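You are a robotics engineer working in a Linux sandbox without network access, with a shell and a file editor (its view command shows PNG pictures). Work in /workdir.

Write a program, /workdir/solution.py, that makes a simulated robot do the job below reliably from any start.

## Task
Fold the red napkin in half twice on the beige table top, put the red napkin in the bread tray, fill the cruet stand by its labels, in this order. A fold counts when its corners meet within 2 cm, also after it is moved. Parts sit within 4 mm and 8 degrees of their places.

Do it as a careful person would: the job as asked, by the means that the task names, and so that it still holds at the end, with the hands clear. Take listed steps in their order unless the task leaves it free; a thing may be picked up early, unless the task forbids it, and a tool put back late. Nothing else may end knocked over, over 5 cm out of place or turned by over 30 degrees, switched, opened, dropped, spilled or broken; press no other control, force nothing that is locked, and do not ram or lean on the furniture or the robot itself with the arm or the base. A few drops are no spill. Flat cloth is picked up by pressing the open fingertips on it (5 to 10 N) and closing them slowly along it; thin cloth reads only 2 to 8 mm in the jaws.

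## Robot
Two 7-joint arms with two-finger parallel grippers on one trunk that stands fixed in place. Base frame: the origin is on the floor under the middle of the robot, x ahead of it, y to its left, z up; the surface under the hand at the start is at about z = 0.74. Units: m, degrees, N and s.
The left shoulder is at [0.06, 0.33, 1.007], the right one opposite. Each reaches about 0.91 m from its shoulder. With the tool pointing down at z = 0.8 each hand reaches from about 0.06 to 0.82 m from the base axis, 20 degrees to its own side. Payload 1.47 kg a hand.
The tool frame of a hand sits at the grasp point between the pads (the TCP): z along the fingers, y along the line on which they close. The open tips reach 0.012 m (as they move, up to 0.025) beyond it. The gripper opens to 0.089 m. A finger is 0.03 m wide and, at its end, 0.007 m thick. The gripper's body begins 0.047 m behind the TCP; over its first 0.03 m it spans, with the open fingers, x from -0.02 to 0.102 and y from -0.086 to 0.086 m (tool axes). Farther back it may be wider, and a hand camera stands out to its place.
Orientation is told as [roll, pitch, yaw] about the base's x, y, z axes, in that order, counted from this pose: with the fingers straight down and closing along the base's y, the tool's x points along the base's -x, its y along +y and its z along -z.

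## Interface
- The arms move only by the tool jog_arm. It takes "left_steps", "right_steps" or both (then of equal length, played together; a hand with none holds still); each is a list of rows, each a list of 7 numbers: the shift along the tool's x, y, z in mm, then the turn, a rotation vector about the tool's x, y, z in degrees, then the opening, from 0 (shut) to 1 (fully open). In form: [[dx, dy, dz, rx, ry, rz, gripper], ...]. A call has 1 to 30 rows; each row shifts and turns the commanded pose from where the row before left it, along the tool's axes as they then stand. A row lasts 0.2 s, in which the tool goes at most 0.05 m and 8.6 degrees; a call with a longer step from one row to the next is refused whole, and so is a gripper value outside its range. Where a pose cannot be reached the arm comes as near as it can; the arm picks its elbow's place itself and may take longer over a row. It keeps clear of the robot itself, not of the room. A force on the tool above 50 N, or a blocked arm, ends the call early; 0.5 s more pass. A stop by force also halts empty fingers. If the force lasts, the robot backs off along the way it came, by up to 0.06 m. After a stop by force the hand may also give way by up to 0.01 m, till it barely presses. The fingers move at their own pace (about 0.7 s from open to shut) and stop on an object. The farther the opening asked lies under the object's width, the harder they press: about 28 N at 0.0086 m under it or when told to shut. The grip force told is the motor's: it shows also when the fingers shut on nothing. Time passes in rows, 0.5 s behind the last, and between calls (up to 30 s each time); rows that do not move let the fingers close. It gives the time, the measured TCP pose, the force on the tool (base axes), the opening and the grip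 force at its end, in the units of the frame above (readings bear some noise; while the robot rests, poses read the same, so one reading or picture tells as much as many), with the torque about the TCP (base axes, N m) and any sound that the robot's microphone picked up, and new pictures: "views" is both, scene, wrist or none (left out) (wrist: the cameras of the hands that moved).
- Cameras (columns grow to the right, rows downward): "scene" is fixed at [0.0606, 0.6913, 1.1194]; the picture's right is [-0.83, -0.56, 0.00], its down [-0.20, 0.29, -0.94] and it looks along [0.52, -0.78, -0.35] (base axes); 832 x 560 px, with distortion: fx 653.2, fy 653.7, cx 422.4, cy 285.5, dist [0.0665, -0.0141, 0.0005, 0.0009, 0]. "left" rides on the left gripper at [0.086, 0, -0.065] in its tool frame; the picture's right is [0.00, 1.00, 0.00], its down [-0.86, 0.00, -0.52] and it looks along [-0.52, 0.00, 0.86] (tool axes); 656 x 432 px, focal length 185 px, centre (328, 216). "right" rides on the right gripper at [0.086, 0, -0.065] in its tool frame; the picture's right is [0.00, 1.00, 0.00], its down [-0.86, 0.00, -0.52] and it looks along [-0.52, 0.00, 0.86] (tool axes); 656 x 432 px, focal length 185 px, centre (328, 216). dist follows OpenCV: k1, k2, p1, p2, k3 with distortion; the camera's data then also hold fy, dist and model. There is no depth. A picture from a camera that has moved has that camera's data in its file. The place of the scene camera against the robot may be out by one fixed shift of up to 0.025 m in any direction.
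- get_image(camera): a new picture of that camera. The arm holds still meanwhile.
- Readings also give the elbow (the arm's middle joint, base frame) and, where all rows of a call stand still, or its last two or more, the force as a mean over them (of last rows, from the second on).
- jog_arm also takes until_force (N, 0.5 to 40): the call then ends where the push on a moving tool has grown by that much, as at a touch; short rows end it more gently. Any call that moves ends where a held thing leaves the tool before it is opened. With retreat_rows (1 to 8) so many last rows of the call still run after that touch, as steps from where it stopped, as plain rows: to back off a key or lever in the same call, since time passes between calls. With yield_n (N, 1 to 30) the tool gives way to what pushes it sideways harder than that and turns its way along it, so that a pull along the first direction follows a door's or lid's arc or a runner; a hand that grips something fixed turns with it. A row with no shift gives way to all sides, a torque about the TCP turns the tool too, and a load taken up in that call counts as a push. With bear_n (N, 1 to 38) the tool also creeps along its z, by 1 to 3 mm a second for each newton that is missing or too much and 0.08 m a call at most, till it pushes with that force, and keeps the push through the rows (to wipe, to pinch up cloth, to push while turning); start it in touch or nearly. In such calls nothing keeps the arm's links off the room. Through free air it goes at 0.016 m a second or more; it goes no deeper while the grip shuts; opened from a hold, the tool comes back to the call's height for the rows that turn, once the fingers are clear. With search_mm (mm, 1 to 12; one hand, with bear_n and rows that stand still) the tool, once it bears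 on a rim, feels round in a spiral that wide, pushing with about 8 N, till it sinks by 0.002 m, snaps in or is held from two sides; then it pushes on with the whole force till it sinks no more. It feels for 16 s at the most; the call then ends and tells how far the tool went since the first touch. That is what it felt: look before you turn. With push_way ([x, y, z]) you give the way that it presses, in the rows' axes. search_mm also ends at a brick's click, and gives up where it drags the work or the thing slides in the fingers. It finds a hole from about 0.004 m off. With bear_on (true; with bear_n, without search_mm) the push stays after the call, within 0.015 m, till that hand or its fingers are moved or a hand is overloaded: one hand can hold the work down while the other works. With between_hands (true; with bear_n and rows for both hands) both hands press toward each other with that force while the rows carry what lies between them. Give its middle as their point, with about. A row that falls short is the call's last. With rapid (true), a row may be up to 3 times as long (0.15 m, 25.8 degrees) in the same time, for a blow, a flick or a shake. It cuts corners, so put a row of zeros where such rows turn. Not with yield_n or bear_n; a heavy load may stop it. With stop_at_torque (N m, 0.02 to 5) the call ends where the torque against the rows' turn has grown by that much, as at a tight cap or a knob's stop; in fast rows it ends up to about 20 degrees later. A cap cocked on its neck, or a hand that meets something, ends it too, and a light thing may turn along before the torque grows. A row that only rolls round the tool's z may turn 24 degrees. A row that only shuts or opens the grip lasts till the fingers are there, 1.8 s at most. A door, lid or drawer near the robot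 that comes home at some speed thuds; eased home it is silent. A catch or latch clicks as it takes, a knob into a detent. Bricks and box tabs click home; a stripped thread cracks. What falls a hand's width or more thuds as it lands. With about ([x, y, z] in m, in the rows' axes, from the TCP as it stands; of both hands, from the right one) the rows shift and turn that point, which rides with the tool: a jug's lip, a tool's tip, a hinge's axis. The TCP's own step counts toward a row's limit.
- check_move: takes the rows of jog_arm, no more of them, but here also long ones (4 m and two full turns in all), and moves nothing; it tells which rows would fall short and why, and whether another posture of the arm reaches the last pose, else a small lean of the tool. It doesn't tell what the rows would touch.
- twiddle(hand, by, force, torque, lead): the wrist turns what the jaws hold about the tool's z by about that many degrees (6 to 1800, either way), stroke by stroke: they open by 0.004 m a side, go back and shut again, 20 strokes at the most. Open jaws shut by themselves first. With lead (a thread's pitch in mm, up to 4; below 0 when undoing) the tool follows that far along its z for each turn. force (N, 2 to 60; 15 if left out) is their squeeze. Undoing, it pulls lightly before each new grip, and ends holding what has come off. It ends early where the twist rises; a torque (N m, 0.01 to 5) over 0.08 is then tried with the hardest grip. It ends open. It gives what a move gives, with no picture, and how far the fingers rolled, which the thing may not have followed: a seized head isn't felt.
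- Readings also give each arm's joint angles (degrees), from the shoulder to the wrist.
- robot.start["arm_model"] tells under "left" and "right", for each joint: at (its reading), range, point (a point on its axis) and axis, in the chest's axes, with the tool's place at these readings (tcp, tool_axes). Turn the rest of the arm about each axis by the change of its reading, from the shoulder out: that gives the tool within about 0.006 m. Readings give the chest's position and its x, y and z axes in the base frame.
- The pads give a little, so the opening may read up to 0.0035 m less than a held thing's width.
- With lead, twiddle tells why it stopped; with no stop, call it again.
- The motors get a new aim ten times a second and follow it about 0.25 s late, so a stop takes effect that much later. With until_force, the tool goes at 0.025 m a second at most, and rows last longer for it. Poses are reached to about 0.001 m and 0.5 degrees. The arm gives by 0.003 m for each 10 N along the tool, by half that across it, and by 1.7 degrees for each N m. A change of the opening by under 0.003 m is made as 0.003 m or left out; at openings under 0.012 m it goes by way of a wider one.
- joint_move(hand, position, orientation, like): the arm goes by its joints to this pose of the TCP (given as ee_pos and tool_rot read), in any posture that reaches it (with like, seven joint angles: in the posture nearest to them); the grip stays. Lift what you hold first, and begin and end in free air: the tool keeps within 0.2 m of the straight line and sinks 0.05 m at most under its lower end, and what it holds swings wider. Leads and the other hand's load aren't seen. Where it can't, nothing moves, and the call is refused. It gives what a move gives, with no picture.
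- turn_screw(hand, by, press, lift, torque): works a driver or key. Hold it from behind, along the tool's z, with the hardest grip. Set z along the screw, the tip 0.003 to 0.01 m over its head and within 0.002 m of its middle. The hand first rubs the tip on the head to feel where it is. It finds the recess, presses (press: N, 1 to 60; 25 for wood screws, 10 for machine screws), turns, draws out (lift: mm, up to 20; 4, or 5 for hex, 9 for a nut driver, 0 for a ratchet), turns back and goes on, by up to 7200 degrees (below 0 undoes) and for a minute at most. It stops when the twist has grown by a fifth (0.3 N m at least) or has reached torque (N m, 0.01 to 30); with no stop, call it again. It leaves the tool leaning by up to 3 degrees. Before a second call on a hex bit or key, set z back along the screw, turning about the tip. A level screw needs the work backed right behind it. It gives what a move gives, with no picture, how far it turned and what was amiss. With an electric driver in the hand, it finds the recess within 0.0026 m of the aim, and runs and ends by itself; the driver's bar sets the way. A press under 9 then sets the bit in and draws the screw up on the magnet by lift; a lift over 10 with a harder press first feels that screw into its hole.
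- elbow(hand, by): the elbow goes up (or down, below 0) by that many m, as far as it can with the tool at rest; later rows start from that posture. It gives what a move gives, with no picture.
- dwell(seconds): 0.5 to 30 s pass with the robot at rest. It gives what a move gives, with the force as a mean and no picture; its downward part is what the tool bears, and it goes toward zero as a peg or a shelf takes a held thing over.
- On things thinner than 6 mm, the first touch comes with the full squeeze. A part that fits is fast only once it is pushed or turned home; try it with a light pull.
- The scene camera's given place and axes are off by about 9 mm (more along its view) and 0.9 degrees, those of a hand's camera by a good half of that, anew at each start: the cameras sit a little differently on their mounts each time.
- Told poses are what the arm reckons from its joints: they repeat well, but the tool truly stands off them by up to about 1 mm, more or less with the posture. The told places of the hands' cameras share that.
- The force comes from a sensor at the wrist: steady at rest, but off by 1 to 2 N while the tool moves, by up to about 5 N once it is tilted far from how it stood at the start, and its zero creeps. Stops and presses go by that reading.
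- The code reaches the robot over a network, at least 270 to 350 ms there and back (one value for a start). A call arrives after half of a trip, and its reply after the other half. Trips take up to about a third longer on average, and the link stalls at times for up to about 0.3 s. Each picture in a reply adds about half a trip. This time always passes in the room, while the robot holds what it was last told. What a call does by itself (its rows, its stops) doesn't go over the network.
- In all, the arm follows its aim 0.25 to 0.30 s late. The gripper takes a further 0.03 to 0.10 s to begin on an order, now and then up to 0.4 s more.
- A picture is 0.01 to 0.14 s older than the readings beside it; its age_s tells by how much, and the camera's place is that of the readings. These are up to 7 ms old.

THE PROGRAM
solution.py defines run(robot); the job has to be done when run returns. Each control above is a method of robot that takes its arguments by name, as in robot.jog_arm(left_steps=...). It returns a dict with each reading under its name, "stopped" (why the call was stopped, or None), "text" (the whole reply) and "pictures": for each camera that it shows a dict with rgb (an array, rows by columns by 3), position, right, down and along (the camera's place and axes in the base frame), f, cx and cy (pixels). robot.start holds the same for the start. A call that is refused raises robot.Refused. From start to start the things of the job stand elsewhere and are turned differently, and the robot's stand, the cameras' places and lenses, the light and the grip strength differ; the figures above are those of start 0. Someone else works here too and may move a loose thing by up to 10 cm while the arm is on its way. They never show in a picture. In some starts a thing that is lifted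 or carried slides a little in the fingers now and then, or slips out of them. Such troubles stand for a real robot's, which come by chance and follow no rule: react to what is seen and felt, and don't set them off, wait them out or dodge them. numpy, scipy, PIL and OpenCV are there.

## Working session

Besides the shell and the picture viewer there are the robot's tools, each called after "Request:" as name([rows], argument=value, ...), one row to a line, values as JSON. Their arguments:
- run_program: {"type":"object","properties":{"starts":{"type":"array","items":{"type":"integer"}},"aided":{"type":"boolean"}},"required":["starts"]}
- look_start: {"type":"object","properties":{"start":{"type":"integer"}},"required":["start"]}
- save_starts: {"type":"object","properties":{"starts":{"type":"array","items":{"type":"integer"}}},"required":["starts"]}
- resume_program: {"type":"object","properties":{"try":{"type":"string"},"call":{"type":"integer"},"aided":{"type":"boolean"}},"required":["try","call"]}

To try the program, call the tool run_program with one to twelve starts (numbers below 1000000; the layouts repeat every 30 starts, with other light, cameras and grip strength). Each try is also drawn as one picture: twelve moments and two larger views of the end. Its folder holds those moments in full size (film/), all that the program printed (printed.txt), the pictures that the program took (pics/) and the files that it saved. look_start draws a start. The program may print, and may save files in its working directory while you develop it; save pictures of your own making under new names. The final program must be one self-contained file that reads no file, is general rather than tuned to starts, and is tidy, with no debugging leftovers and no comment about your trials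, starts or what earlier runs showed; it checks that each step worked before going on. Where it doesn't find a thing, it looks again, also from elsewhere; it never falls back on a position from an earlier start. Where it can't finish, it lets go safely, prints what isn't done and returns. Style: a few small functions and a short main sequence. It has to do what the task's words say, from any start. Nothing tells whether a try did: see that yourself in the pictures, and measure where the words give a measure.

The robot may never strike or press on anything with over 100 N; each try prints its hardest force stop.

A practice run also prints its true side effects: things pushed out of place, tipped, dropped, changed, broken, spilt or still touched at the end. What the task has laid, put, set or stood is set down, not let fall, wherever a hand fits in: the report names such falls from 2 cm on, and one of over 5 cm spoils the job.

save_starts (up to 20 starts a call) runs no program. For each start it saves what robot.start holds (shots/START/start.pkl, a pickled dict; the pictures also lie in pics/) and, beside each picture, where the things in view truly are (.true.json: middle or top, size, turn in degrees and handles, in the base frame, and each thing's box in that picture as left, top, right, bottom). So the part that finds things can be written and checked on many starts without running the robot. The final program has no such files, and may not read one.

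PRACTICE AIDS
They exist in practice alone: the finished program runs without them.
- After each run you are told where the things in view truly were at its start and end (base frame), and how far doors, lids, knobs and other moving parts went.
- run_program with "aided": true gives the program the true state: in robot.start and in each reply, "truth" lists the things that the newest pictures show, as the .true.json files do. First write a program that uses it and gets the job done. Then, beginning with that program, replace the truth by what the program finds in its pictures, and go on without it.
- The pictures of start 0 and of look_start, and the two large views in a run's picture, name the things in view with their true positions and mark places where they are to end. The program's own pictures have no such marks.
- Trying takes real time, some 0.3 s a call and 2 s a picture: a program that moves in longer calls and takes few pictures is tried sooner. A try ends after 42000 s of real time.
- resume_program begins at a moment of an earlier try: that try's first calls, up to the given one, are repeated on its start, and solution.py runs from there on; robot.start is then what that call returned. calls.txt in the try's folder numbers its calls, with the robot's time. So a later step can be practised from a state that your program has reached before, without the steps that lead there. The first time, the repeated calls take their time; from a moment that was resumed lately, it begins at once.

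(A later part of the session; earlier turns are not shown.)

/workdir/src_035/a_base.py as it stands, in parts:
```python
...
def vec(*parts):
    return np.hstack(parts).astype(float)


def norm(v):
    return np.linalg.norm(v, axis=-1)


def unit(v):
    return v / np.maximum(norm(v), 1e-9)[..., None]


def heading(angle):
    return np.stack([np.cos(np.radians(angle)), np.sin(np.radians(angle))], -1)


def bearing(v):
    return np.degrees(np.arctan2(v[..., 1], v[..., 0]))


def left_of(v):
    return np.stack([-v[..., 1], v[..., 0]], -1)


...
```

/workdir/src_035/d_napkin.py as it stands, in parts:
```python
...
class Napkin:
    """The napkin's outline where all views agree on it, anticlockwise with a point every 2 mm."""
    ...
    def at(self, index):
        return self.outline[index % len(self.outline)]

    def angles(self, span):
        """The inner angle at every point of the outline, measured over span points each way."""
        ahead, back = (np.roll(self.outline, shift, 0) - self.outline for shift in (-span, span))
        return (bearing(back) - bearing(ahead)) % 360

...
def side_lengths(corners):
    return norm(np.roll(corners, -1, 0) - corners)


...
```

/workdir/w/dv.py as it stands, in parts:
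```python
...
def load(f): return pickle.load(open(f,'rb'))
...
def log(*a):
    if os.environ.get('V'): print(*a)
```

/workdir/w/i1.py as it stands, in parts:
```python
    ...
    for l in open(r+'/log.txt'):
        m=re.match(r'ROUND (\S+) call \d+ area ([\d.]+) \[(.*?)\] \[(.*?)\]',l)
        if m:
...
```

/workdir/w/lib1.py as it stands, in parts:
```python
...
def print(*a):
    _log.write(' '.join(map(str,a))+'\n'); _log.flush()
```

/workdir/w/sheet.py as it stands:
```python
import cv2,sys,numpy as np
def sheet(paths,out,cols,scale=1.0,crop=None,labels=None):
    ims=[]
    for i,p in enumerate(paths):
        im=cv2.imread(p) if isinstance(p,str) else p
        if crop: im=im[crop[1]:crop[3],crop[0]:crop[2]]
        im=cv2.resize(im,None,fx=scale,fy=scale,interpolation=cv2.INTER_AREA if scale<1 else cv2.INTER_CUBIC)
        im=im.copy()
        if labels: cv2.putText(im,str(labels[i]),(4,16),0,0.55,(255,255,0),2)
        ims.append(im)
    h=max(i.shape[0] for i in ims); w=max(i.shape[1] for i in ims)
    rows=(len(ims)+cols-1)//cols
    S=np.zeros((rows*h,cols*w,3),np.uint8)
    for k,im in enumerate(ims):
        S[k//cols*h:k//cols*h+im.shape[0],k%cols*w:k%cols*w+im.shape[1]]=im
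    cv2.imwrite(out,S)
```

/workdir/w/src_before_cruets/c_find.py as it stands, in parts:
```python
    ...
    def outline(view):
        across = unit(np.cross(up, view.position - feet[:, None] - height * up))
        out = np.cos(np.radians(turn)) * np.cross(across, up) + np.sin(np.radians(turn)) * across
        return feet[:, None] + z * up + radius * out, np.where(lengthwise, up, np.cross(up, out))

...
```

```bash
cd /workdir; cat w/dv.py | head -60; cat w/j3.py w/j4.py; ls runs | sed 's/_start.*//' | uniq -c | tail -8; ls runs/035_start764 | head -70 | tr '\n' ' '
```

```text
import sys,glob,pickle,re,time;sys.path.insert(0,'/workdir/w')
import os
SRC=[f for f in sorted(glob.glob('/workdir/src/[a-h]_*.py'))]
exec(''.join(open(f).read() for f in SRC))
from sheet import sheet
np.set_printoptions(precision=3,suppress=True,linewidth=200)
NM=dict(salt='salt cellar',pepper='pepper pot',oil='oil cruet',vinegar='vinegar cruet',herbs='herb shaker')
C0=np.array([.086,0,-.065]); _a=np.radians(31.1); A0=np.array([[0,1,0],[-np.cos(_a),0,-np.sin(_a)],[-np.sin(_a),0,np.cos(_a)]]).T
def load(f): return pickle.load(open(f,'rb'))
def runs(pat): return sorted(glob.glob('/workdir/runs/'+pat),key=lambda r:[int(x) for x in re.findall(r'\d+',r)])
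def frame(pic):
    v=View(pic); tool=v.axes@A0.T; return v.position-tool@C0,tool
def shift_of(run,h):
    f=f'{run}/mount_{h}.npy'
    if not os.path.exists(f):
        pics=[d['pic'] for d in map(load,sorted(glob.glob(f'{run}/shot_*_{h}_*.pkl'))[:12]) if d['last'][h+'_grip_width']>.088][:6]
        np.save(f,calibrate(pics,*frame(pics[-1])))
    return np.load(f)
def view_of(f):
    d=load(f); h=f.split('/')[-1].split('_')[2]; tcp,tool=frame(d['pic']); w=d['last'][h+'_grip_width']
    v=View(d['pic'],d['shift'] if d.get('shift') is not None and np.size(d['shift'])==6 and np.any(d['shift']) else shift_of(os.path.dirname(f),h)).hide_fingers(tcp,tool,w); v.truth=d['truth']; v.T=vec(v.truth['beige table top']['top'][:2]); 'survey' in f and v.balance(v.T); v.last=d['last']; v.hand=h; v.tcp=tcp; v.tool=tool; v.name=f.split('start')[-1].replace('/shot','')[:-4]; return v
def views(run,pat): return [view_of(f) for f in sorted(glob.glob(f'{run}/shot_{pat}.pkl'))]
def plane(v,o,u,w,nu,nw):
    """image with rows along w, cols along u"""
    P=o+np.arange(nw)[:,None,None]*vec(w)+np.arange(nu)[None,:,None]*vec(u); return v.sample(v.rgb,P)[...,::-1].clip(0,255).astype(np.uint8).copy()
def log(*a):
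    if os.environ.get('V'): print(*a)
import sys,glob,re,numpy as np
def cs(l): return np.array(eval(l[l.index('[['):l.index(']]')+2]))*1000
run=sys.argv[1]; u=np.array([np.cos(np.radians(25)),np.sin(np.radians(25)),0]); R=[]
for d in sorted(glob.glob(f'runs/{run}_*')):
    L=open(d+'/log.txt').read().split('\n'); st={}; hg=[]
    for l in L:
        if l.startswith('LAB'): lab=eval(l[4:]); hg=[]; oh=[]
        if l.startswith('  overhang'): oh.append(l.split()[1:3])
        if l.startswith('#'): call=l.split()[0]
        if l.startswith('  NAP'): st[l.split()[1]]=cs(l)
        if l.startswith('HEMGAP '): hg.append(l.split()[2])
        if l.startswith('ST hem'): hem=cs(l)/1000
        if l.startswith('F1'):
            c=st['half'][lab]; v=np.array([-u[1],u[0],0]); v*=np.sign((c[1]+c[2]-c[0]-c[3])@v)
            f=lambda t,i,j,s:'%4d,%3d'%((st[t][lab[i]]-st[t][lab[j]])@u*s,(st[t][lab[i]]-st[t][lab[j]])@v)
            a,b=hem[0]-hem[1],hem[3]-hem[2]; R.append([-a[0],a[1],b[0],b[1],l.split()[1]=='mid'])
            print(d[-3:],call,l.split()[1][0],'LR'[int(v[1]<0)],'far: laid',f('laid',0,1,1),'rel',f('unironed',0,1,1),'end %4d,%3d,%2d'%(-a[0],a[1],a[2]),'seen',hg[0].rjust(2),'| near laid',f('laid',3,2,-1),'rel',f('unironed',3,2,-1),'end %4d,%3d,%2d'%(b[0],b[1],b[2]),'seen',hg[1].rjust(2),'BB %d TT %d'%(np.linalg.norm(hem[1]-hem[2]),np.linalg.norm(hem[0]-hem[3])))
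R=np.array(R)
for k in (0,1): print(np.median(R[R[:,4]==k],0),R[R[:,4]==k].std(0).round(1))
exec(open('w/dv.py').read())
import sys
cases=[(750,287,1),(751,125,1),(754,368,0),(754,591,0),(761,414,0),(762,220,1),(764,825,0),(765,100,0),(765,647,1),(763,546,1),(761,861,0),(773,610,1)]
ims=[];lab=[]
def patch(f,c,half=.06,z=.743):
    d=pickle.load(open(f,'rb')); v=View(d['pic'],d['shift']); g=np.linspace(half,-half,240)
    P=np.stack(np.meshgrid(g,g,indexing='ij'),-1)+c[:2]
    return np.clip(v.sample(v.rgb,at_height(P,z))[...,::-1]*1.15,0,255).astype(np.uint8),d
for s,call,near in cases:
    fs=sorted(glob.glob(f'runs/035_start{s}/shot_*')); n=lambda f:int(f.split('shot_')[1][:3]); h=HANDS[near]
    pick=lambda tag,lim:[f for f in fs if tag in f and h in f and n(f)<=lim][-1]
    fl=pick('_look',call); fh=pick('_half',call); fa=pick('_laid.',call); fe=pick('_hems',call+8)
    D=lambda f:pickle.load(open(f,'rb'))
    ch=np.array(D(fh)['truth']['red napkin']['own_corners']); tcp=vec(D(fh)['last'][h+'_ee_pos']); i=norm(ch-tcp).argmin()
    ims.append(patch(fl,np.array(D(fl)['truth']['red napkin']['own_corners'])[i])[0]); lab.append(f'{s}#{call}')
    ims.append(cv2.resize(D(fa)['pic']['rgb'][140:280,258:398,::-1],(240,240),interpolation=cv2.INTER_CUBIC)); lab.append('')
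    c=np.array(D(fe)['truth']['red napkin']['own_corners']); im,_=patch(fe,c[i])
    for p in c: cv2.circle(im,tuple(((c[i]-p)[1::-1]*2000+120).astype(int)),2,(255,255,0),-1)
    ims.append(im); lab.append('')
sheet(ims,'w/a.jpg',6,1,labels=lab)
     12 028
     12 029
     12 030
     12 031
     12 032
     12 033
      1 034
     12 035
calls.txt film film.png log.txt pics printed.txt shot_002_left_cal.pkl shot_003_left_cal.pkl shot_005_right_cal.pkl shot_008_left_survey5.pkl shot_009_right_survey5.pkl shot_011_left_survey5.pkl shot_012_right_survey5.pkl shot_014_left_survey5.pkl shot_015_right_survey5.pkl shot_019_left_herbs-low.pkl shot_027_left_herbs-done.pkl shot_030_left_pepper-low.pkl shot_038_left_pepper-done.pkl shot_042_left_look0.pkl shot_043_right_look0.pkl shot_050_scene_hang.pkl shot_055_left_look1.pkl shot_056_right_look1.pkl shot_063_scene_hang.pkl shot_068_left_look2.pkl shot_069_right_look2.pkl shot_074_scene_hang.pkl shot_079_left_look3.pkl shot_080_right_look3.pkl shot_086_scene_hang.pkl shot_089_left_half.pkl shot_090_right_half.pkl shot_092_left_laid0.02.pkl shot_093_right_laid0.02.pkl shot_095_left_laid0.01.pkl shot_096_right_laid0.01.pkl shot_098_left_laid.pkl shot_099_right_laid.pkl shot_102_left_unironed.pkl shot_107_left_hems.pkl shot_108_right_hems.pkl shot_111_left_look4.pkl shot_112_right_look4.pkl shot_116_left_swept.pkl shot_117_right_swept.pkl shot_119_scene_hang.pkl shot_122_left_half.pkl shot_123_right_half.pkl shot_125_left_laid0.02.pkl shot_126_right_laid0.02.pkl shot_128_left_laid0.01.pkl shot_129_right_laid0.01.pkl shot_131_left_laid.pkl shot_132_right_laid.pkl shot_135_left_unironed.pkl shot_143_left_inspect.pkl shot_150_left_slid.pkl shot_154_left_swept.pkl shot_156_scene_over.pkl shot_158_left_laid.pkl shot_162_left_inspect.pkl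 shot_168_scene_hang.pkl shot_175_left_look5.pkl shot_176_right_look5.pkl shot_183_scene_hang.pkl shot_188_left_look6.pkl shot_189_right_look6.pkl shot_194_scene_hang.pkl shot_199_left_look7.pkl 
```

```bash
cd /workdir; python3 w/j3.py 035 | cut -c1-175; python3 w/j4.py
```

```text
750 #287 d L far: laid    3,-23 rel    1,  2 end   -2, 12, 1 seen  6 | near laid   -6,-43 rel   -4,-33 end   -4,-26, 6 seen 14 BB 328 TT 322
750 #473 d L far: laid  -10,-28 rel   -7,-13 end   -3, -7, 7 seen  3 | near laid    1,-23 rel   -2,  3 end   -5, 13, 1 seen 16 BB 327 TT 319
750 #726 d L far: laid    6,-26 rel    5, -9 end    5, -7, 2 seen 11 | near laid  -11,-40 rel  -10,-15 end  -14, -6,13 seen  7 BB 335 TT 326
751 #125 m L far: laid    2,-26 rel   -1, -5 end   -1, -3, 1 seen  3 | near laid   -3,-54 rel    0,-42 end    2,-35, 2 seen 22 BB 334 TT 333
751 #224 m L far: laid   -1,-27 rel   -4, -6 end   -6, -4, 8 seen  6 | near laid    5,-37 rel    3,-21 end    3,-18, 3 seen 10 BB 332 TT 329
751 #345 m R far: laid   -2,-30 rel   -1, -7 end   -2, -5, 1 seen  3 | near laid    3,-39 rel    0,-14 end   -1,-14,-6 seen  3 BB 335 TT 332
751 #493 m L far: laid    1,-28 rel   -1, -7 end   -1, -6, 5 seen  4 | near laid    7,-35 rel    8,-20 end    3,-10, 0 seen 27 BB 326 TT 327
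751 #602 m L far: laid   -5,-30 rel   -7,-21 end   -8, -8, 7 seen 12 | near laid    8,-46 rel    2,-30 end    9,-16, 3 seen 21 BB 328 TT 329
751 #683 m L far: laid   -4,-34 rel   -9,-20 end   -6,-14,-5 seen  8 | near laid   14,-37 rel   11,-16 end    8,-16, 1 seen 22 BB 325 TT 327
752 #117 d L far: laid    0,-40 rel    1,-17 end    0, -5, 0 seen 21 | near laid    1,-17 rel    0, -1 end    0,  1, 1 seen  5 BB 330 TT 330
752 #373 d R far: laid  -19,-45 rel  -16,-24 end   -7,-16,-14 seen 27 | near laid    1,-28 rel    1, -5 end    3, -4, 1 seen 10 BB 322 TT 318
752 #517 d R far: laid   13,-13 rel   16,  5 end   15,  9, 5 seen  7 | near laid    1,-32 rel   -2, -6 end   -2, -5,-1 seen  5 BB 318 TT 331
752 #680 d R far: laid    0,-23 rel    0,  1 end    1,  7, 0 seen  2 | near laid    3,-23 rel   -3,-10 end  -12, -9, 3 seen 21 BB 327 TT 316
752 #747 d L far: laid   -2,-26 rel   -2, -2 end    0, -3, 5 seen  4 | near laid    3,-39 rel    1, -3 end    0,  1, 1 seen  3 BB 326 TT 326
754 #79 d L far: laid   -3,-29 rel   -6,-11 end   -3,  5,10 seen 11 | near laid   -5,-31 rel   -5, -7 end   -4, -7, 0 seen  8 BB 335 TT 327
754 #368 d L far: laid  -30,-43 rel  -28,-17 end  -13, -2,14 seen  8 | near laid   -5,-24 rel   -4, -5 end   -6, -2,10 seen  5 BB 337 TT 318
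754 #591 d R far: laid  -14,-38 rel  -14,-22 end  -15,-19, 0 seen  9 | near laid    2,-24 rel    1, -6 end    1, -3, 4 seen  6 BB 328 TT 314
754 #806 d R far: laid  -25,-32 rel  -26,-12 end  -22, -6, 2 seen  8 | near laid   22, -9 rel    4, -4 end    5, -4, 1 seen  8 BB 326 TT 309
759 #255 m L far: laid    1,-21 rel    0, -7 end   -4, -1, 7 seen  4 | near laid    3,-36 rel    3,-18 end    3,-15, 1 seen  7 BB 330 TT 329
759 #529 m R far: laid  -13,-29 rel  -17,-10 end  -19, -4,-1 seen 13 | near laid    4,-28 rel    2, -7 end    5, -3, 0 seen 10 BB 335 TT 321
759 #689 m L far: laid   -8,-27 rel   -9, -4 end  -19,  3, 5 seen 24 | near laid   17,-23 rel   23,-33 end   22,-27,-11 seen 54 BB 316 TT 319
759 #776 m L far: laid    4,-24 rel    1, -6 end   -1, -2, 1 seen 49 | near laid   16,-18 rel   19, -5 end   22,  1, 4 seen 21 BB 312 TT 333
759 #863 m L far: laid  -17,-41 rel  -21,-18 end  -23,-13, 1 seen 14 | near laid   13,-35 rel   11,-20 end    9, -7, 2 seen 15 BB 327 TT 313
761 #78 d R far: laid   -4,-25 rel   -4, -6 end   -5, -4, 2 seen  3 | near laid   24,-27 rel   22, -7 end   21, -5, 0 seen  9 BB 315 TT 331
761 #169 d L far: laid    7,-23 rel    5, -4 end    4, -2, 1 seen  6 | near laid    1,-30 rel   -1, -7 end   -2, -6,-1 seen 10 BB 332 TT 334
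761 #285 d R far: laid    4,-13 rel    2, -3 end    2, -1, 5 seen  3 | near laid    8,-24 rel    6, -8 end    5, -6, 1 seen  2 BB 326 TT 333
761 #414 d R far: laid   -4,-37 rel   -4,-27 end   -5,-21, 2 seen 10 | near laid    6,-16 rel    4, -3 end    4, -1, 0 seen  5 BB 334 TT 333
761 #570 d R far: laid   -2,-24 rel   -1, -7 end   -3, -5, 1 seen  4 | near laid   18,-17 rel    7, -4 end    6, -4,-2 seen 10 BB 327 TT 330
761 #861 d R far: laid    6,-27 rel    5, -6 end    3, -3, 4 seen  6 | near laid    2,-23 rel    1, -1 end    1, -1, 4 seen  4 BB 332 TT 336
762 #132 d L far: laid    4,-21 rel    3,  0 end    2,  2, 1 seen  7 | near laid    2,-25 rel    0, -6 end    1, -6, 6 seen 10 BB 329 TT 332
762 #220 d L far: laid    6,-23 rel    5, -3 end    5, -3, 4 seen  8 | near laid  -19,-36 rel  -19,-15 end  -18,-13, 7 seen  2 BB 331 TT 318
763 #99 m R far: laid    0,-34 rel    0,-14 end    2,-13, 2 seen  4 | near laid   10,-32 rel    8,-11 end    7,-10, 0 seen 13 BB 324 TT 333
763 #405 m R far: laid   -2,-30 rel   -3, -8 end   -3, -7, 4 seen  6 | near laid   14,-16 rel   14, -4 end   16,  0,-4 seen 10 BB 321 TT 334
763 #546 m R far: laid   -6,-40 rel   -4, -9 end   -7, -2,-1 seen  4 | near laid    9,-52 rel    9,-31 end    6,-32, 0 seen  5 BB 317 TT 316
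763 #628 m R far: laid    0,-31 rel    1, -7 end   -1,  9, 1 seen  3 | near laid   14,-38 rel   11,-19 end   10,-21, 0 seen 26 BB 324 TT 334
763 #812 m R far: laid    0,-29 rel   -1, -8 end   -2, -6, 5 seen  2 | near laid    8,-28 rel    6, -8 end    7, -7,-2 seen 15 BB 330 TT 335
764 #102 d R far: laid    4,-27 rel    1, -9 end    2, -8, 0 seen  6 | near laid    9,-28 rel    4, -2 end    3,  2, 1 seen  3 BB 329 TT 334
764 #259 d R far: laid   -1,-25 rel    0, -5 end   -1, -5, 1 seen  2 | near laid   21,-28 rel    8,-17 end    8,-22,-10 seen 14 BB 325 TT 332
764 #576 d R far: laid    7,-23 rel    6, -7 end    5, -6,-3 seen 10 | near laid    0,-26 rel    3,-16 end    3,-13, 5 seen  6 BB 327 TT 335
764 #825 d R far: laid  -13,-40 rel  -14,-24 end  -19,-17, 6 seen  7 | near laid    8,-26 rel    8, -8 end    6, -5, 3 seen 10 BB 331 TT 318
765 #100 d L far: laid   11,-35 rel    5,-30 end    4,-39, 1 seen 13 | near laid   -1,-22 rel   -4, -1 end   -2,  0, 3 seen  7 BB 330 TT 334
765 #303 d R far: laid  -10,-38 rel  -14,-21 end    5,  6, 9 seen 14 | near laid    9,-18 rel    8, -6 end    3,  5, 5 seen  5 BB 322 TT 330
765 #469 d L far: laid   -1,-36 rel   -1,-25 end   -6,-21, 5 seen  9 | near laid    9,-17 rel   10,  0 end   10,  6, 8 seen 18 BB 315 TT 319
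765 #647 d R far: laid   11,-22 rel    6, -6 end    4, -5, 0 seen 13 | near laid  -10,-40 rel  -12,-22 end  -14,-21,-3 seen  4 BB 329 TT 319
772 #128 d L far: laid   15,-29 rel   14,-12 end   14, -9,-2 seen 20 | near laid   10, -7 rel    8, 16 end   10, 19, 2 seen  5 BB 313 TT 336
772 #206 d R far: laid    6,-27 rel    3, -5 end    3, -3, 3 seen  8 | near laid   -2,-21 rel   -2, -7 end   -3, -3, 7 seen  6 BB 330 TT 330
773 #88 d R far: laid    2,-29 rel    1,-10 end    1, -8, 1 seen  6 | near laid   10,-20 rel    7,  0 end    4,  6, 1 seen  5 BB 327 TT 332
773 #211 d R far: laid    2,-29 rel    0,-11 end    1, -8, 0 seen  3 | near laid    9,-19 rel    3,  1 end   -3, 12, 1 seen 10 BB 327 TT 325
773 #419 d L far: laid  -14,-23 rel  -19,  5 end  -16, 13, 0 seen 21 | near laid   15,-25 rel    7, -3 end    4,  4, 2 seen  7 BB 333 TT 321
773 #610 d L far: laid    3,-24 rel    4, -6 end    3, -3, 6 seen  4 | near laid    2,-19 rel   -1, -5 end   -1, -2, 1 seen  3 BB 328 TT 330
773 #796 d R far: laid   14,-20 rel   13, -3 end   11, -4, 4 seen 19 | near laid   -1,-25 rel   -4, -4 end   -6, -1, 1 seen  4 BB 324 TT 329
[ 1. -5.  1. -3.  0.] [8.2 9.9 7.4 9.  0. ]
[ -3.5  -4.5   7.  -14.5   1. ] [ 7.2  5.7  6.5 10.2  0. ]
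```

View /workdir/w/a.jpg

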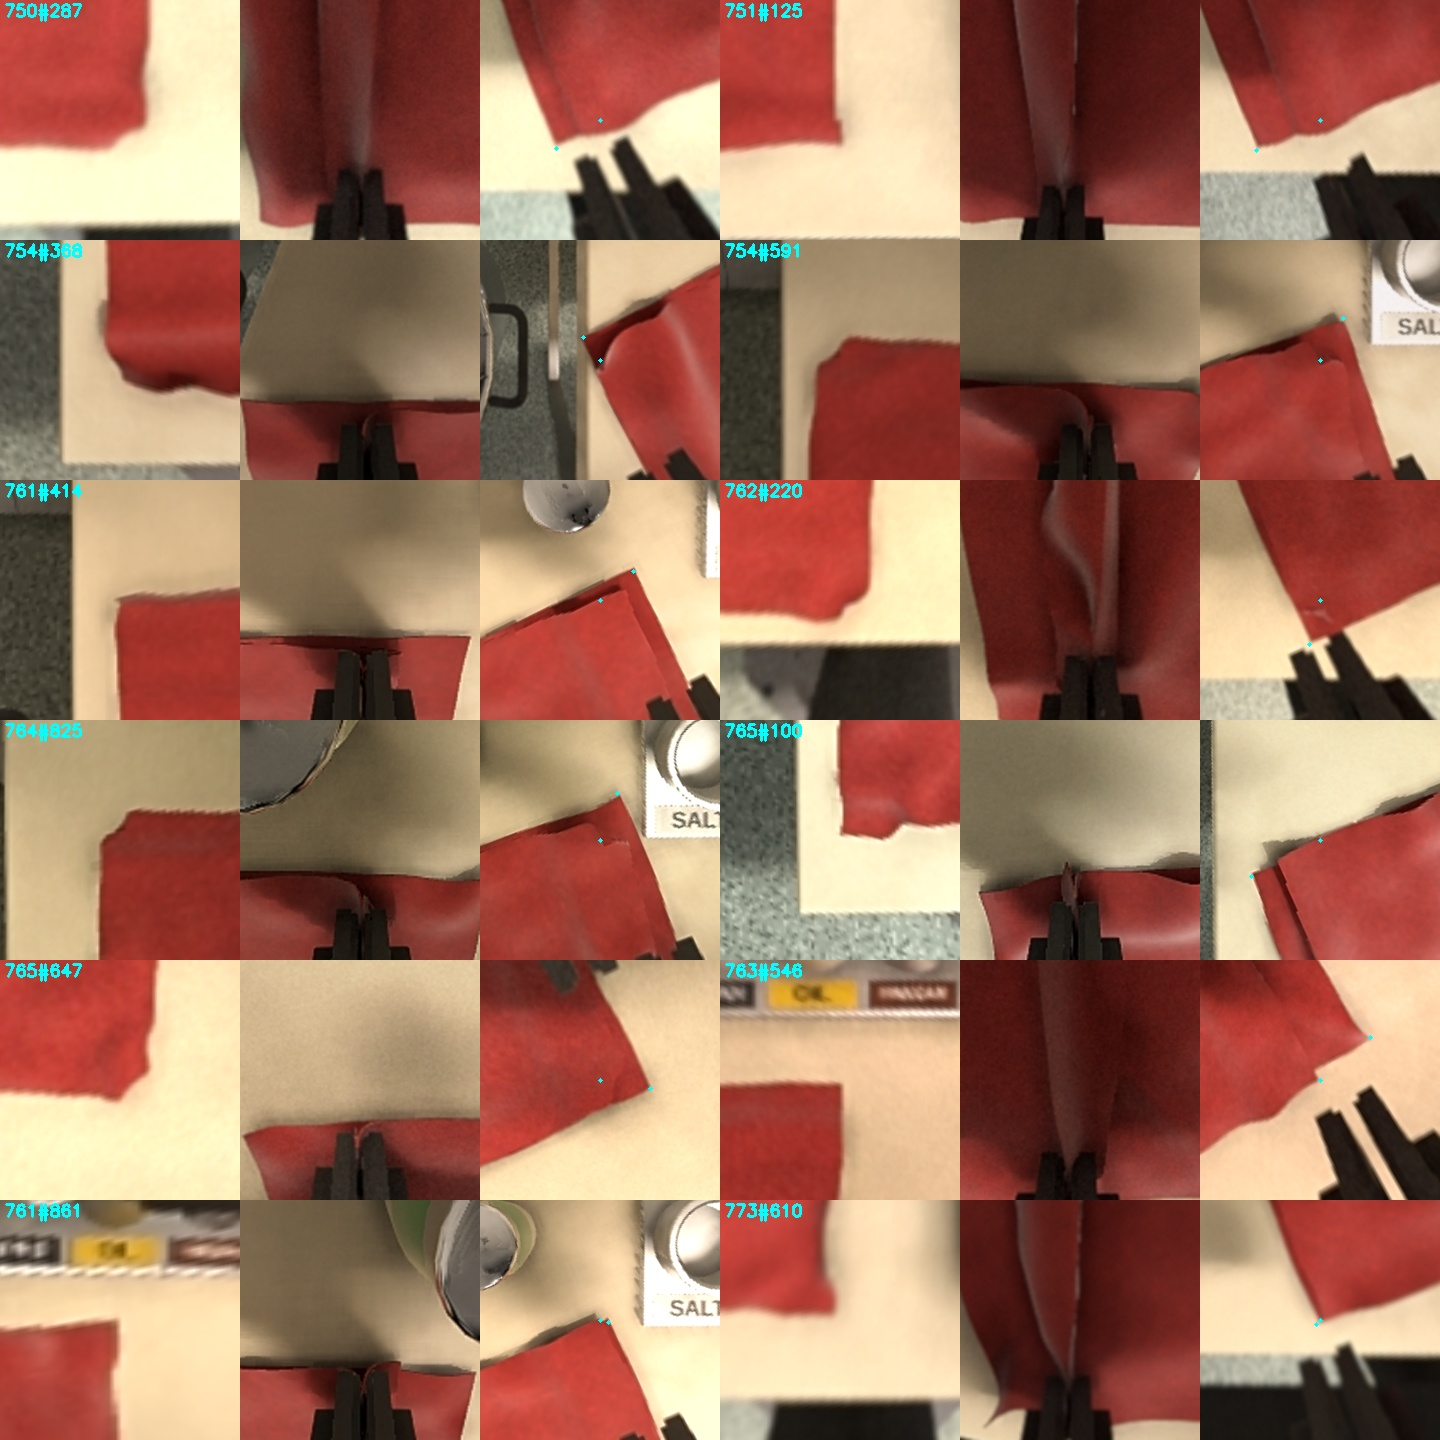

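```bash
cd /workdir; cat > w/k1.py <<'E'
exec(open('w/dv.py').read())
R=pickle.load(open('w/flat035.pkl','rb'))
for d,out in R.items():
    L=open(d+'/log.txt').read().split('\n'); ev={}; cur=-1
    for l in L:
        m=re.match(r'ROUND (\d+)',l)
        if m: cur=int(m.group(1)); ev[cur]=[]
        elif l.startswith('SMOOTH'): ev[cur].append(('s',vec([float(x) for x in l[l.index('[')+1:l.index(']')].split()])[:2]))
        elif l.startswith('pair') and '[' in l:
            for g in re.findall(r'\[(.*?)\]',l): ev[cur].append(('h',vec([float(x) for x in g.split()])[:2]))
        elif l.startswith('targets'): ev[cur].append(('F',None))
    rows=['']*4
    for t,r in out:
        for i in range(4):
            if r is None:
                if not rows[i].endswith('. '): rows[i]+='. '
                continue
            e=''.join(sorted({k for k,p in ev.get(t,[]) if k=='F' or norm(p-r['sq'][r['k'][i]])<(.09 if k=='s' else .07)}))
            rows[i]+=('%d/%d'%(1000*r['inn'][i],1000*r['miss'][i]) if r['inn'][i]>.007 or r['miss'][i]>.006 else '-').rjust(5)+e.ljust(2)
    print(d[-3:]); print('\n'.join(x[:215] for x in rows))
E
python3 w/k1.py
```

```text
750
.  -1/7      -h  -1/8   -3/6      -      -h .     -h .     -    5/6h .     -h     -F .     -h .     -Fh.  4/17s     -F -1/11s     -h  -4/6      -F . 
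. 13/13s   6/6h  10/6   12/7    7/5    3/7h .     -h .  18/1   17/0h .     -h     -F .  1/16h .     -Fh. 37/26s     -F     -      -h     -      -F . 
.     -      -      -      -h     -      -  .     -  .     -      -  .     -      -Fh. -18/8  .     -F .     -      -Fh    -      -      -      -Fh. 
.  19/8s 36/22  29/18s 37/20h 32/21s 36/17  .  13/7  .  11/9s     -  .  22/1  13/10Fh.  -1/8h .     -F .     -      -Fh    -    3/6    2/8s     -Fh. 
751
.     -      -   15/9s     -Fh.     -    8/1    8/6h .     -F .   1/6    2/7h     -   -2/7h  15/6      -F .  -1/8s     -Fh.     -   6/15s  -2/8h .   8/3      -Fh.   4/7Fh.     -   -2/6      -      -h     -      -   
. 25/13s  26/9      -    0/6Fh.     -      -   18/0h .     -F .     -      -      -h     -h  11/1      -F .     -      -Fh.     -   19/0   21/7h .   1/6h  -2/6F .     -F . 33/19s 29/14  29/15s 30/16h 31/21s 30/15h  
.     -      -h  -2/6    0/7F .   0/8s     -h  -2/6  .     -Fh.     -  -24/9      -h     -      -h  -3/6Fh. 12/17s     -F .     -h  -3/7      -  .     -h  -2/7F .     -F .     -      -h     -      -      -      -h  
.     -      -h     -      -F .     -      -h     -  .     -Fh. 20/23s     -h     -      -      -h  -1/6Fh.     -   -1/6F .     -h 19/11s 23/13  .  16/1      -Fh.  -3/7Fh.  5/10s   0/8h 19/13s     -      -      -   
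752
.     -Fh.     -   10/7h  10/3   11/4h     -      -F .     -Fh.  -4/6      -Fh.   0/6F . 
.     -Fh. 36/25s 20/17  17/18s  13/9   11/9s 13/11Fh.  9/11Fh.     -      -F .   0/6Fh. 
.     -F .     -   -2/6      -      -      -    3/6Fh.     -F .     -      -F .   0/6Fh. 
.     -F .  15/1    3/7h  19/1   18/0h  8/15s     -F .   9/8F . 18/12s     -Fh.     -F . 
754
.     -Fh.   6/9s .     -F .     -F .   1/8s  -3/6  .     -h     -      -Fh.     -      -h     -      -Fh. 
.  -4/6F .     -  .     -F .     -F .     -      -h .     -      -      -F . 22/13  22/16h  10/9s   8/5Fh. 
.  -2/6F .     -  .   9/5Fh.   2/6Fh.   2/7s     -h . 12/14  11/14s     -F .     -      -    8/8s     -F . 
.     -Fh. 14/11s .   4/8Fh.  10/7Fh. 12/10    8/7  .   8/5h   9/7    9/7Fh.  19/8s 23/12  20/12s  16/8F . 
759
.     -      -    6/8  .     -      -  .     -      -Fh.  11/9s     -h .     -  .     -      -      -      -      -Fh.  -4/6F .   7/8s     -      -F .     -      -Fh.     -Fh. 
. 54/35s 36/21  44/25s .  11/8h  24/8s .     -      -F .     -    2/6h .     -  .  -9/9s     -h  12/8s     -      -Fh.  11/0F .  7/14s     -   12/2F .     -h  10/5F .  12/6Fh. 
.     -      -h     -  .     -h   8/2  .     -      -F .     -      -  .     -h .     -      -h     -      -h  -2/7F .     -Fh.   0/7   -1/6h     -Fh.   2/7h   0/6F .   3/6F . 
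.     -      -h     -  . 38/36      -  .  0/13s     -Fh. 43/30s 40/24  .  30/4h . 25/23s 16/17  19/18  18/17h   0/8F .     -Fh.  -6/7   -4/6h     -Fh.     -      -Fh.   5/8F . 
761
.     -F .   2/7h     -      -Fh.     -F .   9/0    7/0h     -    0/7F .   5/7      -F .     -      -h     -      -      -  .  12/1   12/0h . 10/12h .   9/5F . 
.     -Fh.     -    9/6    8/4F .  12/8F .   1/8s     -      -h  -3/7Fh.  17/6   10/7F .  5/11s     -h     -   -5/6      -h .     -h     -  .     -h .     -Fh. 
.  0/11Fh.  32/7  21/13s     -F .     -Fh.     -      -      -h     -Fh.     -h     -Fh.   8/2      -    0/8s     -h     -h .     -h   0/6  .  -5/6  .     -Fh. 
.     -F .     -h  -4/6      -Fh.  -3/7Fh.  18/0   18/1h  16/1      -F .     -h   4/6Fh. 30/26  28/31  12/17  13/19h  1/12  .  -5/8   0/13h .     -  .     -F . 
762
.     -h  -1/7Fh.     -Fh. 
.     -      -F .     -F . 
.     -    2/8F .  0/10F . 
.     -h     -Fh.   8/7Fh. 
763
.     -F .     -h  13/1h   8/5  .     -      -h     -      -h     -Fh.     -      -F     -F .     -F     -      -      -F .     -      -Fh. 
.     -F .  20/0h     -h     -h . 10/11  11/12  10/12s  6/14   4/11F . 20/25s     -Fh  0/7Fh.     -Fh  1/8s     -h     -Fh.  6/17s     -Fh. 
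.   0/7Fh.     -   -1/6      -h .     -      -      -      -      -F .  0/14    0/9Fh    -Fh.     -Fh    -      -h     -Fh.     -      -F . 
.     -Fh.     -      -      -  .   0/9s     -h     -      -h     -Fh.     -      -F     -F .     -F     -      -      -F .  5/10    3/8F . 
764
.   6/7F .     -h     -    4/6Fh.   9/5h  12/7  . 22/14  21/12Fh 12/7    2/6    3/7    8/2h . 13/11s     -F .   0/6    1/7    1/6h -2/10s     -Fh. 
.     -Fh. 21/19  18/11s  13/9F .  -1/7      -  .  7/11s     -Fh    -h  -4/6      -      -  .     -      -Fh.   9/8h 13/12    9/4h 11/11    9/9Fh. 
.     -Fh.     -      -      -F .     -    0/6h .   2/7    2/7F     -h 15/18s     -h     -  .     -      -Fh.     -h     -h     -      -   -2/6F . 
.  -4/6F .     -h  -2/7   -4/7Fh.   2/6h     -h .     -      -F     -      -      -h   5/7h .  -3/7      -F .     -      -h     -   6/10s     -F . 
765
.     -Fh.     -h .  -4/9s     -F .  0/12s     -Fh.     -    0/6Fh. 
.     -F . 45/24h . 29/15s     -Fh.   6/6      -Fh. 16/12s  16/8F . 
.   0/8F .     -  . 18/17s     -Fh. 12/10s 10/11F .     -      -F . 
.     -Fh. 51/24h .     -    0/6F . 23/13s     -F .  10/5   11/7Fh. 
772
.     -F .     -      -Fh. 
.   8/3F .  14/9s     -Fh. 
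.  -5/6Fh.  -1/9s     -F . 
.  -1/6Fh.   0/7   -1/6F . 
773
.   0/7F .   1/9F .     -      -h     -F .  4/12h . 42/21h .     -F .  -2/8h     -Fh. 
.   2/6Fh.     -Fh.  -1/7    0/9    0/8Fh.     -h .  0/14  .     -F .  11/7h   8/7F . 
.     -Fh.     -Fh.     -      -      -Fh. 16/12h .  8/21h .     -Fh.   0/6      -F . 
.     -F .     -F . 15/12s  12/8h 15/11F .     -  . 36/41h .     -Fh.     -      -Fh. 
```

```bash
cd /workdir; cat > w/k2.py <<'E'
exec(open('w/dv.py').read())
R=pickle.load(open('w/flat035.pkl','rb'))
def nap_of(o):
    n=Napkin.__new__(Napkin); n.outline=o; return n
def local(n,i,a,b):
    L=[(n.at(i+s*np.arange(a,(a+b)//2)).mean(0),n.at(i+s*np.arange((a+b)//2,b)).mean(0)) for s in (-1,1)]
    N=np.array([left_of(unit(q-p)) for p,q in L]); x=np.linalg.lstsq(N,[m@p for m,(p,q) in zip(N,L)])[0]
    return x,norm(n.outline-x).min(),abs(90-np.degrees(np.arccos(N[0]@N[1])))
def rect(n,i,out,r):
    # bounding right-angled corner of the outline near the tip
    P=n.at(i+np.arange(-r,r+1)); best=None
    for d in np.arange(-12,13,2):
        W=heading(bearing(out)+d+vec(-45,45)); x=(P@W.T).max(0)@W; gap=((x-P)@W.T).min(1)
        if best is None or gap.mean()<best[0]: best=(gap.mean(),x,gap)
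    return best[1],norm(P-best[1]).min(),best[0]
X=[]
for d,out in R.items():
    for t,r in out:
        if r is None or r['area']<.85: continue
        n=nap_of(r['outline'])
        for j in range(4):
            sq=r['sq'][r['k'][j]]; o=unit(sq-r['sq'].mean(0)); i=(n.outline@o).argmax()
            x,m,g=rect(n,i,o,22); x2,m2,a2=local(n,i,12,30)
            X.append([norm(x-r['c'][j,:2]),r['miss'][j],m,g,m2,a2/1000,n.angles(5)[i]/1000,n.angles(8)[i]/1000,n.angles(3)[i]/1000,r['inn'][j]])
X=np.array(X)*1000; bad=X[:,0]>11; good=X[:,0]<7; print(len(X),bad.sum(),good.sum())
for k,nm in enumerate('miss rect fill local ang a5 a8 a3'.split(),1):
    print(nm,[(round(th:=np.percentile(X[good,k],p),1),round((X[bad,k]>th).mean(),2)) for p in (70,80,90,95)])
print(np.percentile(X[:,0],[10,25,50,75,90]))
o=np.argsort(X[:,2]); print([(round(c[:,2].mean(),1),round(np.median(c[:,0]),1),round((c[:,0]>11).mean(),2)) for c in np.array_split(X[o],16)])
E
python3 w/k2.py | sed 's/np.float64//g'
```

```text
692 179 428
miss [((5.6), (0.7)), ((6.4), (0.66)), ((7.8), (0.55)), ((8.9), (0.47))]
rect [((5.6), (0.73)), ((6.4), (0.69)), ((7.5), (0.69)), ((8.6), (0.65))]
fill [((1.5), (0.71)), ((1.7), (0.61)), ((2.0), (0.47)), ((2.4), (0.35))]
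local [((6.4), (0.38)), ((8.2), (0.3)), ((10.1), (0.23)), ((11.6), (0.18))]
ang [((8.1), (0.45)), ((10.2), (0.34)), ((12.9), (0.25)), ((17.0), (0.15))]
a5 [((116.3), (0.67)), ((119.1), (0.62)), ((123.6), (0.57)), ((126.7), (0.5))]
a8 [((110.1), (0.65)), ((113.4), (0.59)), ((117.5), (0.53)), ((120.1), (0.49))]
a3 [((126.0), (0.68)), ((130.0), (0.6)), ((135.3), (0.51)), ((140.0), (0.44))]
[ 1.89   3.102  5.296 11.709 20.622]
[((1.3), (4.8), (0.11)), ((1.9), (4.3), (0.07)), ((2.3), (3.7), (0.09)), ((2.8), (4.5), (0.14)), ((3.3), (3.8), (0.23)), ((3.8), (4.2), (0.12)), ((4.4), (4.2), (0.09)), ((4.9), (3.9), (0.14)), ((5.4), (3.7), (0.12)), ((5.9), (4.8), (0.14)), ((6.5), (4.3), (0.02)), ((7.3), (4.9), (0.07)), ((8.5), (7.1), (0.35)), ((10.2), (13.6), (0.72)), ((12.2), (14.6), (0.74)), ((18.5), (28.0), (1.0))]
```

```bash
cd /workdir; cat >> w/k2.py <<'E'
print()
G=[]
for d,out in R.items():
    for t,r in out:
        if r is None or r['area']<.85: continue
        n=nap_of(r['outline']); sq=r['sq']; A=[rect(n,(n.outline@o).argmax(),o,22) for o in unit(sq-sq.mean(0))]
        C=np.array([a[0] for a in A]); S=side_lengths(C); T=r['c'][np.argsort(r['k'])]
        for e in range(4):
            f=(e+1)%4
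            if max(A[e][1],A[f][1])<.0078:
                u=unit(C[f]-C[e]); er=[((T[k,:2]-C[k])@u*s,(T[k,:2]-C[k])@left_of(u)) for k,s in ((e,1),(f,-1))]
                mid=n.outline[norm(n.outline-np.linspace(C[e],C[f],9)[1:-1,None]).argmin(1)]; bow=(mid-C[e])@left_of(u)
                G.append([e,S[e],min(S[e-1],S[f]),max(S[e-1],S[f]),r['area'],np.abs(bow).max(),max(norm(np.array(er))),*np.ravel(er)])
G=np.array(G); G[:,1:]*=1000; b=G[:,6]>11; print(len(G),b.sum())
for row in G[b]: print(row.round().astype(int),end=' ')
print(); print(np.percentile(G[~b],[5,10,25,50,75,90],axis=0).round())
for nm,k in dict(own=G[:,1]>314,adj=G[:,2]>308,both=(G[:,1]>314)&(G[:,2]>308),b2=(G[:,1]>316)&(G[:,2]>312),b3=(G[:,1]>314)&(G[:,2]>308)&(G[:,5]<8)).items(): print(nm,k.sum(),b[k].sum())
E
python3 w/k2.py | sed 's/np.float64//g' | tail -13
```

```text
374 89
[  0 300 282 324 897   5  17  14  10  -5  -6] [  3 282 300 321 897  26  17  -1  -4   7  15] [  1 325 309 321 992   5  12  -4  -4  10   6] [  2 321 325 328 992   5  12   5  11   0  -4] [  2 293 318 327 895   3  15  14  -3  -2  -1] [  2 297 330 331 963   7  28  -8  -1  28   4] [  3 331 297 309 963   5  28   3  28  -1   6] [  2 295 332 333 955   5  27  -9  -2  27   3] [  3 332 295 305 955   6  27   2  27   0   5] [  0 285 325 331 928   3  24  17  18  -1  -2] [  3 325 285 305 928   5  24  -4   0  16  18] [  0 289 325 334 964   5  17  17   1  -3  -2] [  3 325 289 329 964  10  17   0   0  -1  17] [  2 296 334 338 975   7  28  -5   1  27   7] [  3 334 296 309 975   4  28   6  27   1  10] [  0 301 328 329 967   5  25  25  -3  -3  -1] [  3 328 301 328 967  14  25   1  -2  -4  25] [  1 331 301 327 985   9  15  -2  -2  -2  15] [  2 301 331 333 985   7  15  15  -2   1  -1] [  0 299 327 335 956   3  20  20   0   0  -1] [  2 305 327 335 956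   4  26   0   2  26   0] [  3 335 299 305 956   1  26   0  26   0  20] [  2 300 333 336 984   6  28  -5   0  27  10] [  3 333 300 303 984  15  28   8  27  -1  -1] [   2  296  335  340 1002    7   23   -5   -1   21   10] [   3  335  296  317 1002   13   23    8   21   -3   -5] [  0 290 328 330 941   9  11  11  -2   0  -1] [  2 298 328 330 941   4  28  -5   0  28   3] [  3 330 290 298 941   3  28   3  28  -2  11] [  0 296 328 329 940   3  19  18  -3   0   7] [  3 328 296 301 940   3  19  17   8  -3  18] [  0 303 324 327 973   3  24  23   4   4   0] [  3 327 303 309 973   6  24  -2  -3   3  24] [  0 331 295 323 954   3  12   2  -1  12  -1] [  3 295 312 331 954   3  13 -11   7  -1   2] [  0 301 314 330 951   2  27  27   5   0   3] [  1 314 300 301 951   3  15   3   0  -4  15] [  2 300 314 330 951  10  15  15  -4  15  -1] [  3 330 300 301 951   2  27   0  15   5  27] [  0 301 329 331 959   3  28  27   5   0   3] [  3 329 301 302 959   2  28   0  15   5  27] [  0 331 315 318 969   6  14  13  -4   4  -1] [  3 315 317 331 969   4  14  -6   0  -4  13] [   2  306  329  334 1025    6   12   -5    1   12    2] [   3  334  306  325 1025    9   12    2   12    1    1] [  3 289 295 330 930   5  21 -21   4  -1   0] [  0 300 332 333 917   4  24   3   1  24  -3] [  1 333 283 300 917   3  24  -2  24  14  18] [  2 283 332 333 917   7  23  17  15  -5   3] [  0 322 300 319 947   6  18  18  -3   1   4] [  3 300 311 322 947   5  18  -2  -5  -4  18] [  0 305 329 333 991   1  28  28   1  -1  -2] [  3 333 305 326 991   8  28  -1  -7  -1  28] [   0  312  330  336 1000    4   14   -2   -2    9   11] [   1  336  312  316 1000    3   14   11    9    1    0] [  0 325 320 321 997   6  13  -4  -4   7  11] [  1 320 325 331 997  16  13  11   7   0   2] [   2  325  328  332 1033    4   12   -1    2    6   10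] [  0 301 319 338 966   4  21  21  -2   3  -5] [  2 304 319 338 966   1  26   4   1  26   4] [  3 338 301 304 966   1  26   4  26  -1  21] [  0 302 325 337 960   4  20  20  -2   6  -4] [  2 304 325 337 960   3  25   3   0  25   3] [  3 337 302 304 960   1  25   4  25  -1  20] [  2 305 327 336 970   2  21   2   1  21   3] [  3 336 301 305 970   1  21   4  21   0  10] [   3  330  301  329 1010    6   16    4   -2   13   10] [  0 303 310 330 972   2  14  14   1  -3  -4] [  2 292 320 334 972   2  20  20   4  -3   3] [  2 301 318 327 953   2  22  22   4   1   3] [  0 298 328 335 955   5  26  -3   0  22  13] [  1 335 298 299 955   5  26  13  22  11   0] [  2 299 328 335 955   8  11   0  11   1  -1] [  0 295 332 333 952   5  20  -4   1 -10  17] [  1 333 295 303 952   5  21  17 -10   3  21] [  2 303 332 333 952   6  21  21   3   1  -1] [  0 300 328 330 943   3  16  -5   0  -6  14] [  1 328 294 300 943   7  16  14  -7   3  10] [  0 307 310 311 954   6  14  -2   2   5  13] [  0 287 306 334 935   2  14  14   4  -2   5] [  3 306 287 326 935  15  14  -6  -3   2  14] [  1 323 299 319 948  10  12  -2   7  10   7] [  2 299 323 325 948   5  22   6  10  21  -7] [  3 325 299 319 948  10  22  -7  21   4  10] [   3  320  315  332 1010    3   13  -10    8    5    1] [   1  329  315  326 1012    1   14   -1    4    9   11] [   2  326  329  336 1012   10   14   11    9   -6   -1] [  0 305 327 328 999   9  12  -3  -3  12   0] [  1 328 305 322 999  10  12   0  12  -2   1] 
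[[   0.  306.  294.  308.  936.    2.    2.   -8.   -5.   -5.   -7.]
 [   0.  313.  301.  317.  954.    2.    3.   -6.   -4.   -4.   -6.]
 [   1.  319.  311.  324.  972.    3.    4.   -4.   -2.   -2.   -4.]
 [   1.  325.  319.  328. 1001.    4.    6.   -2.   -0.   -0.   -2.]
 [   3.  329.  324.  331. 1018.    6.    8.    1.    2.    1.    0.]
 [   3.  332.  328.  334. 1030.    8.    9.    3.    4.    3.    3.]]
own 295 42
adj 279 53
both 210 11
b2 180 9
b3 191 9
```

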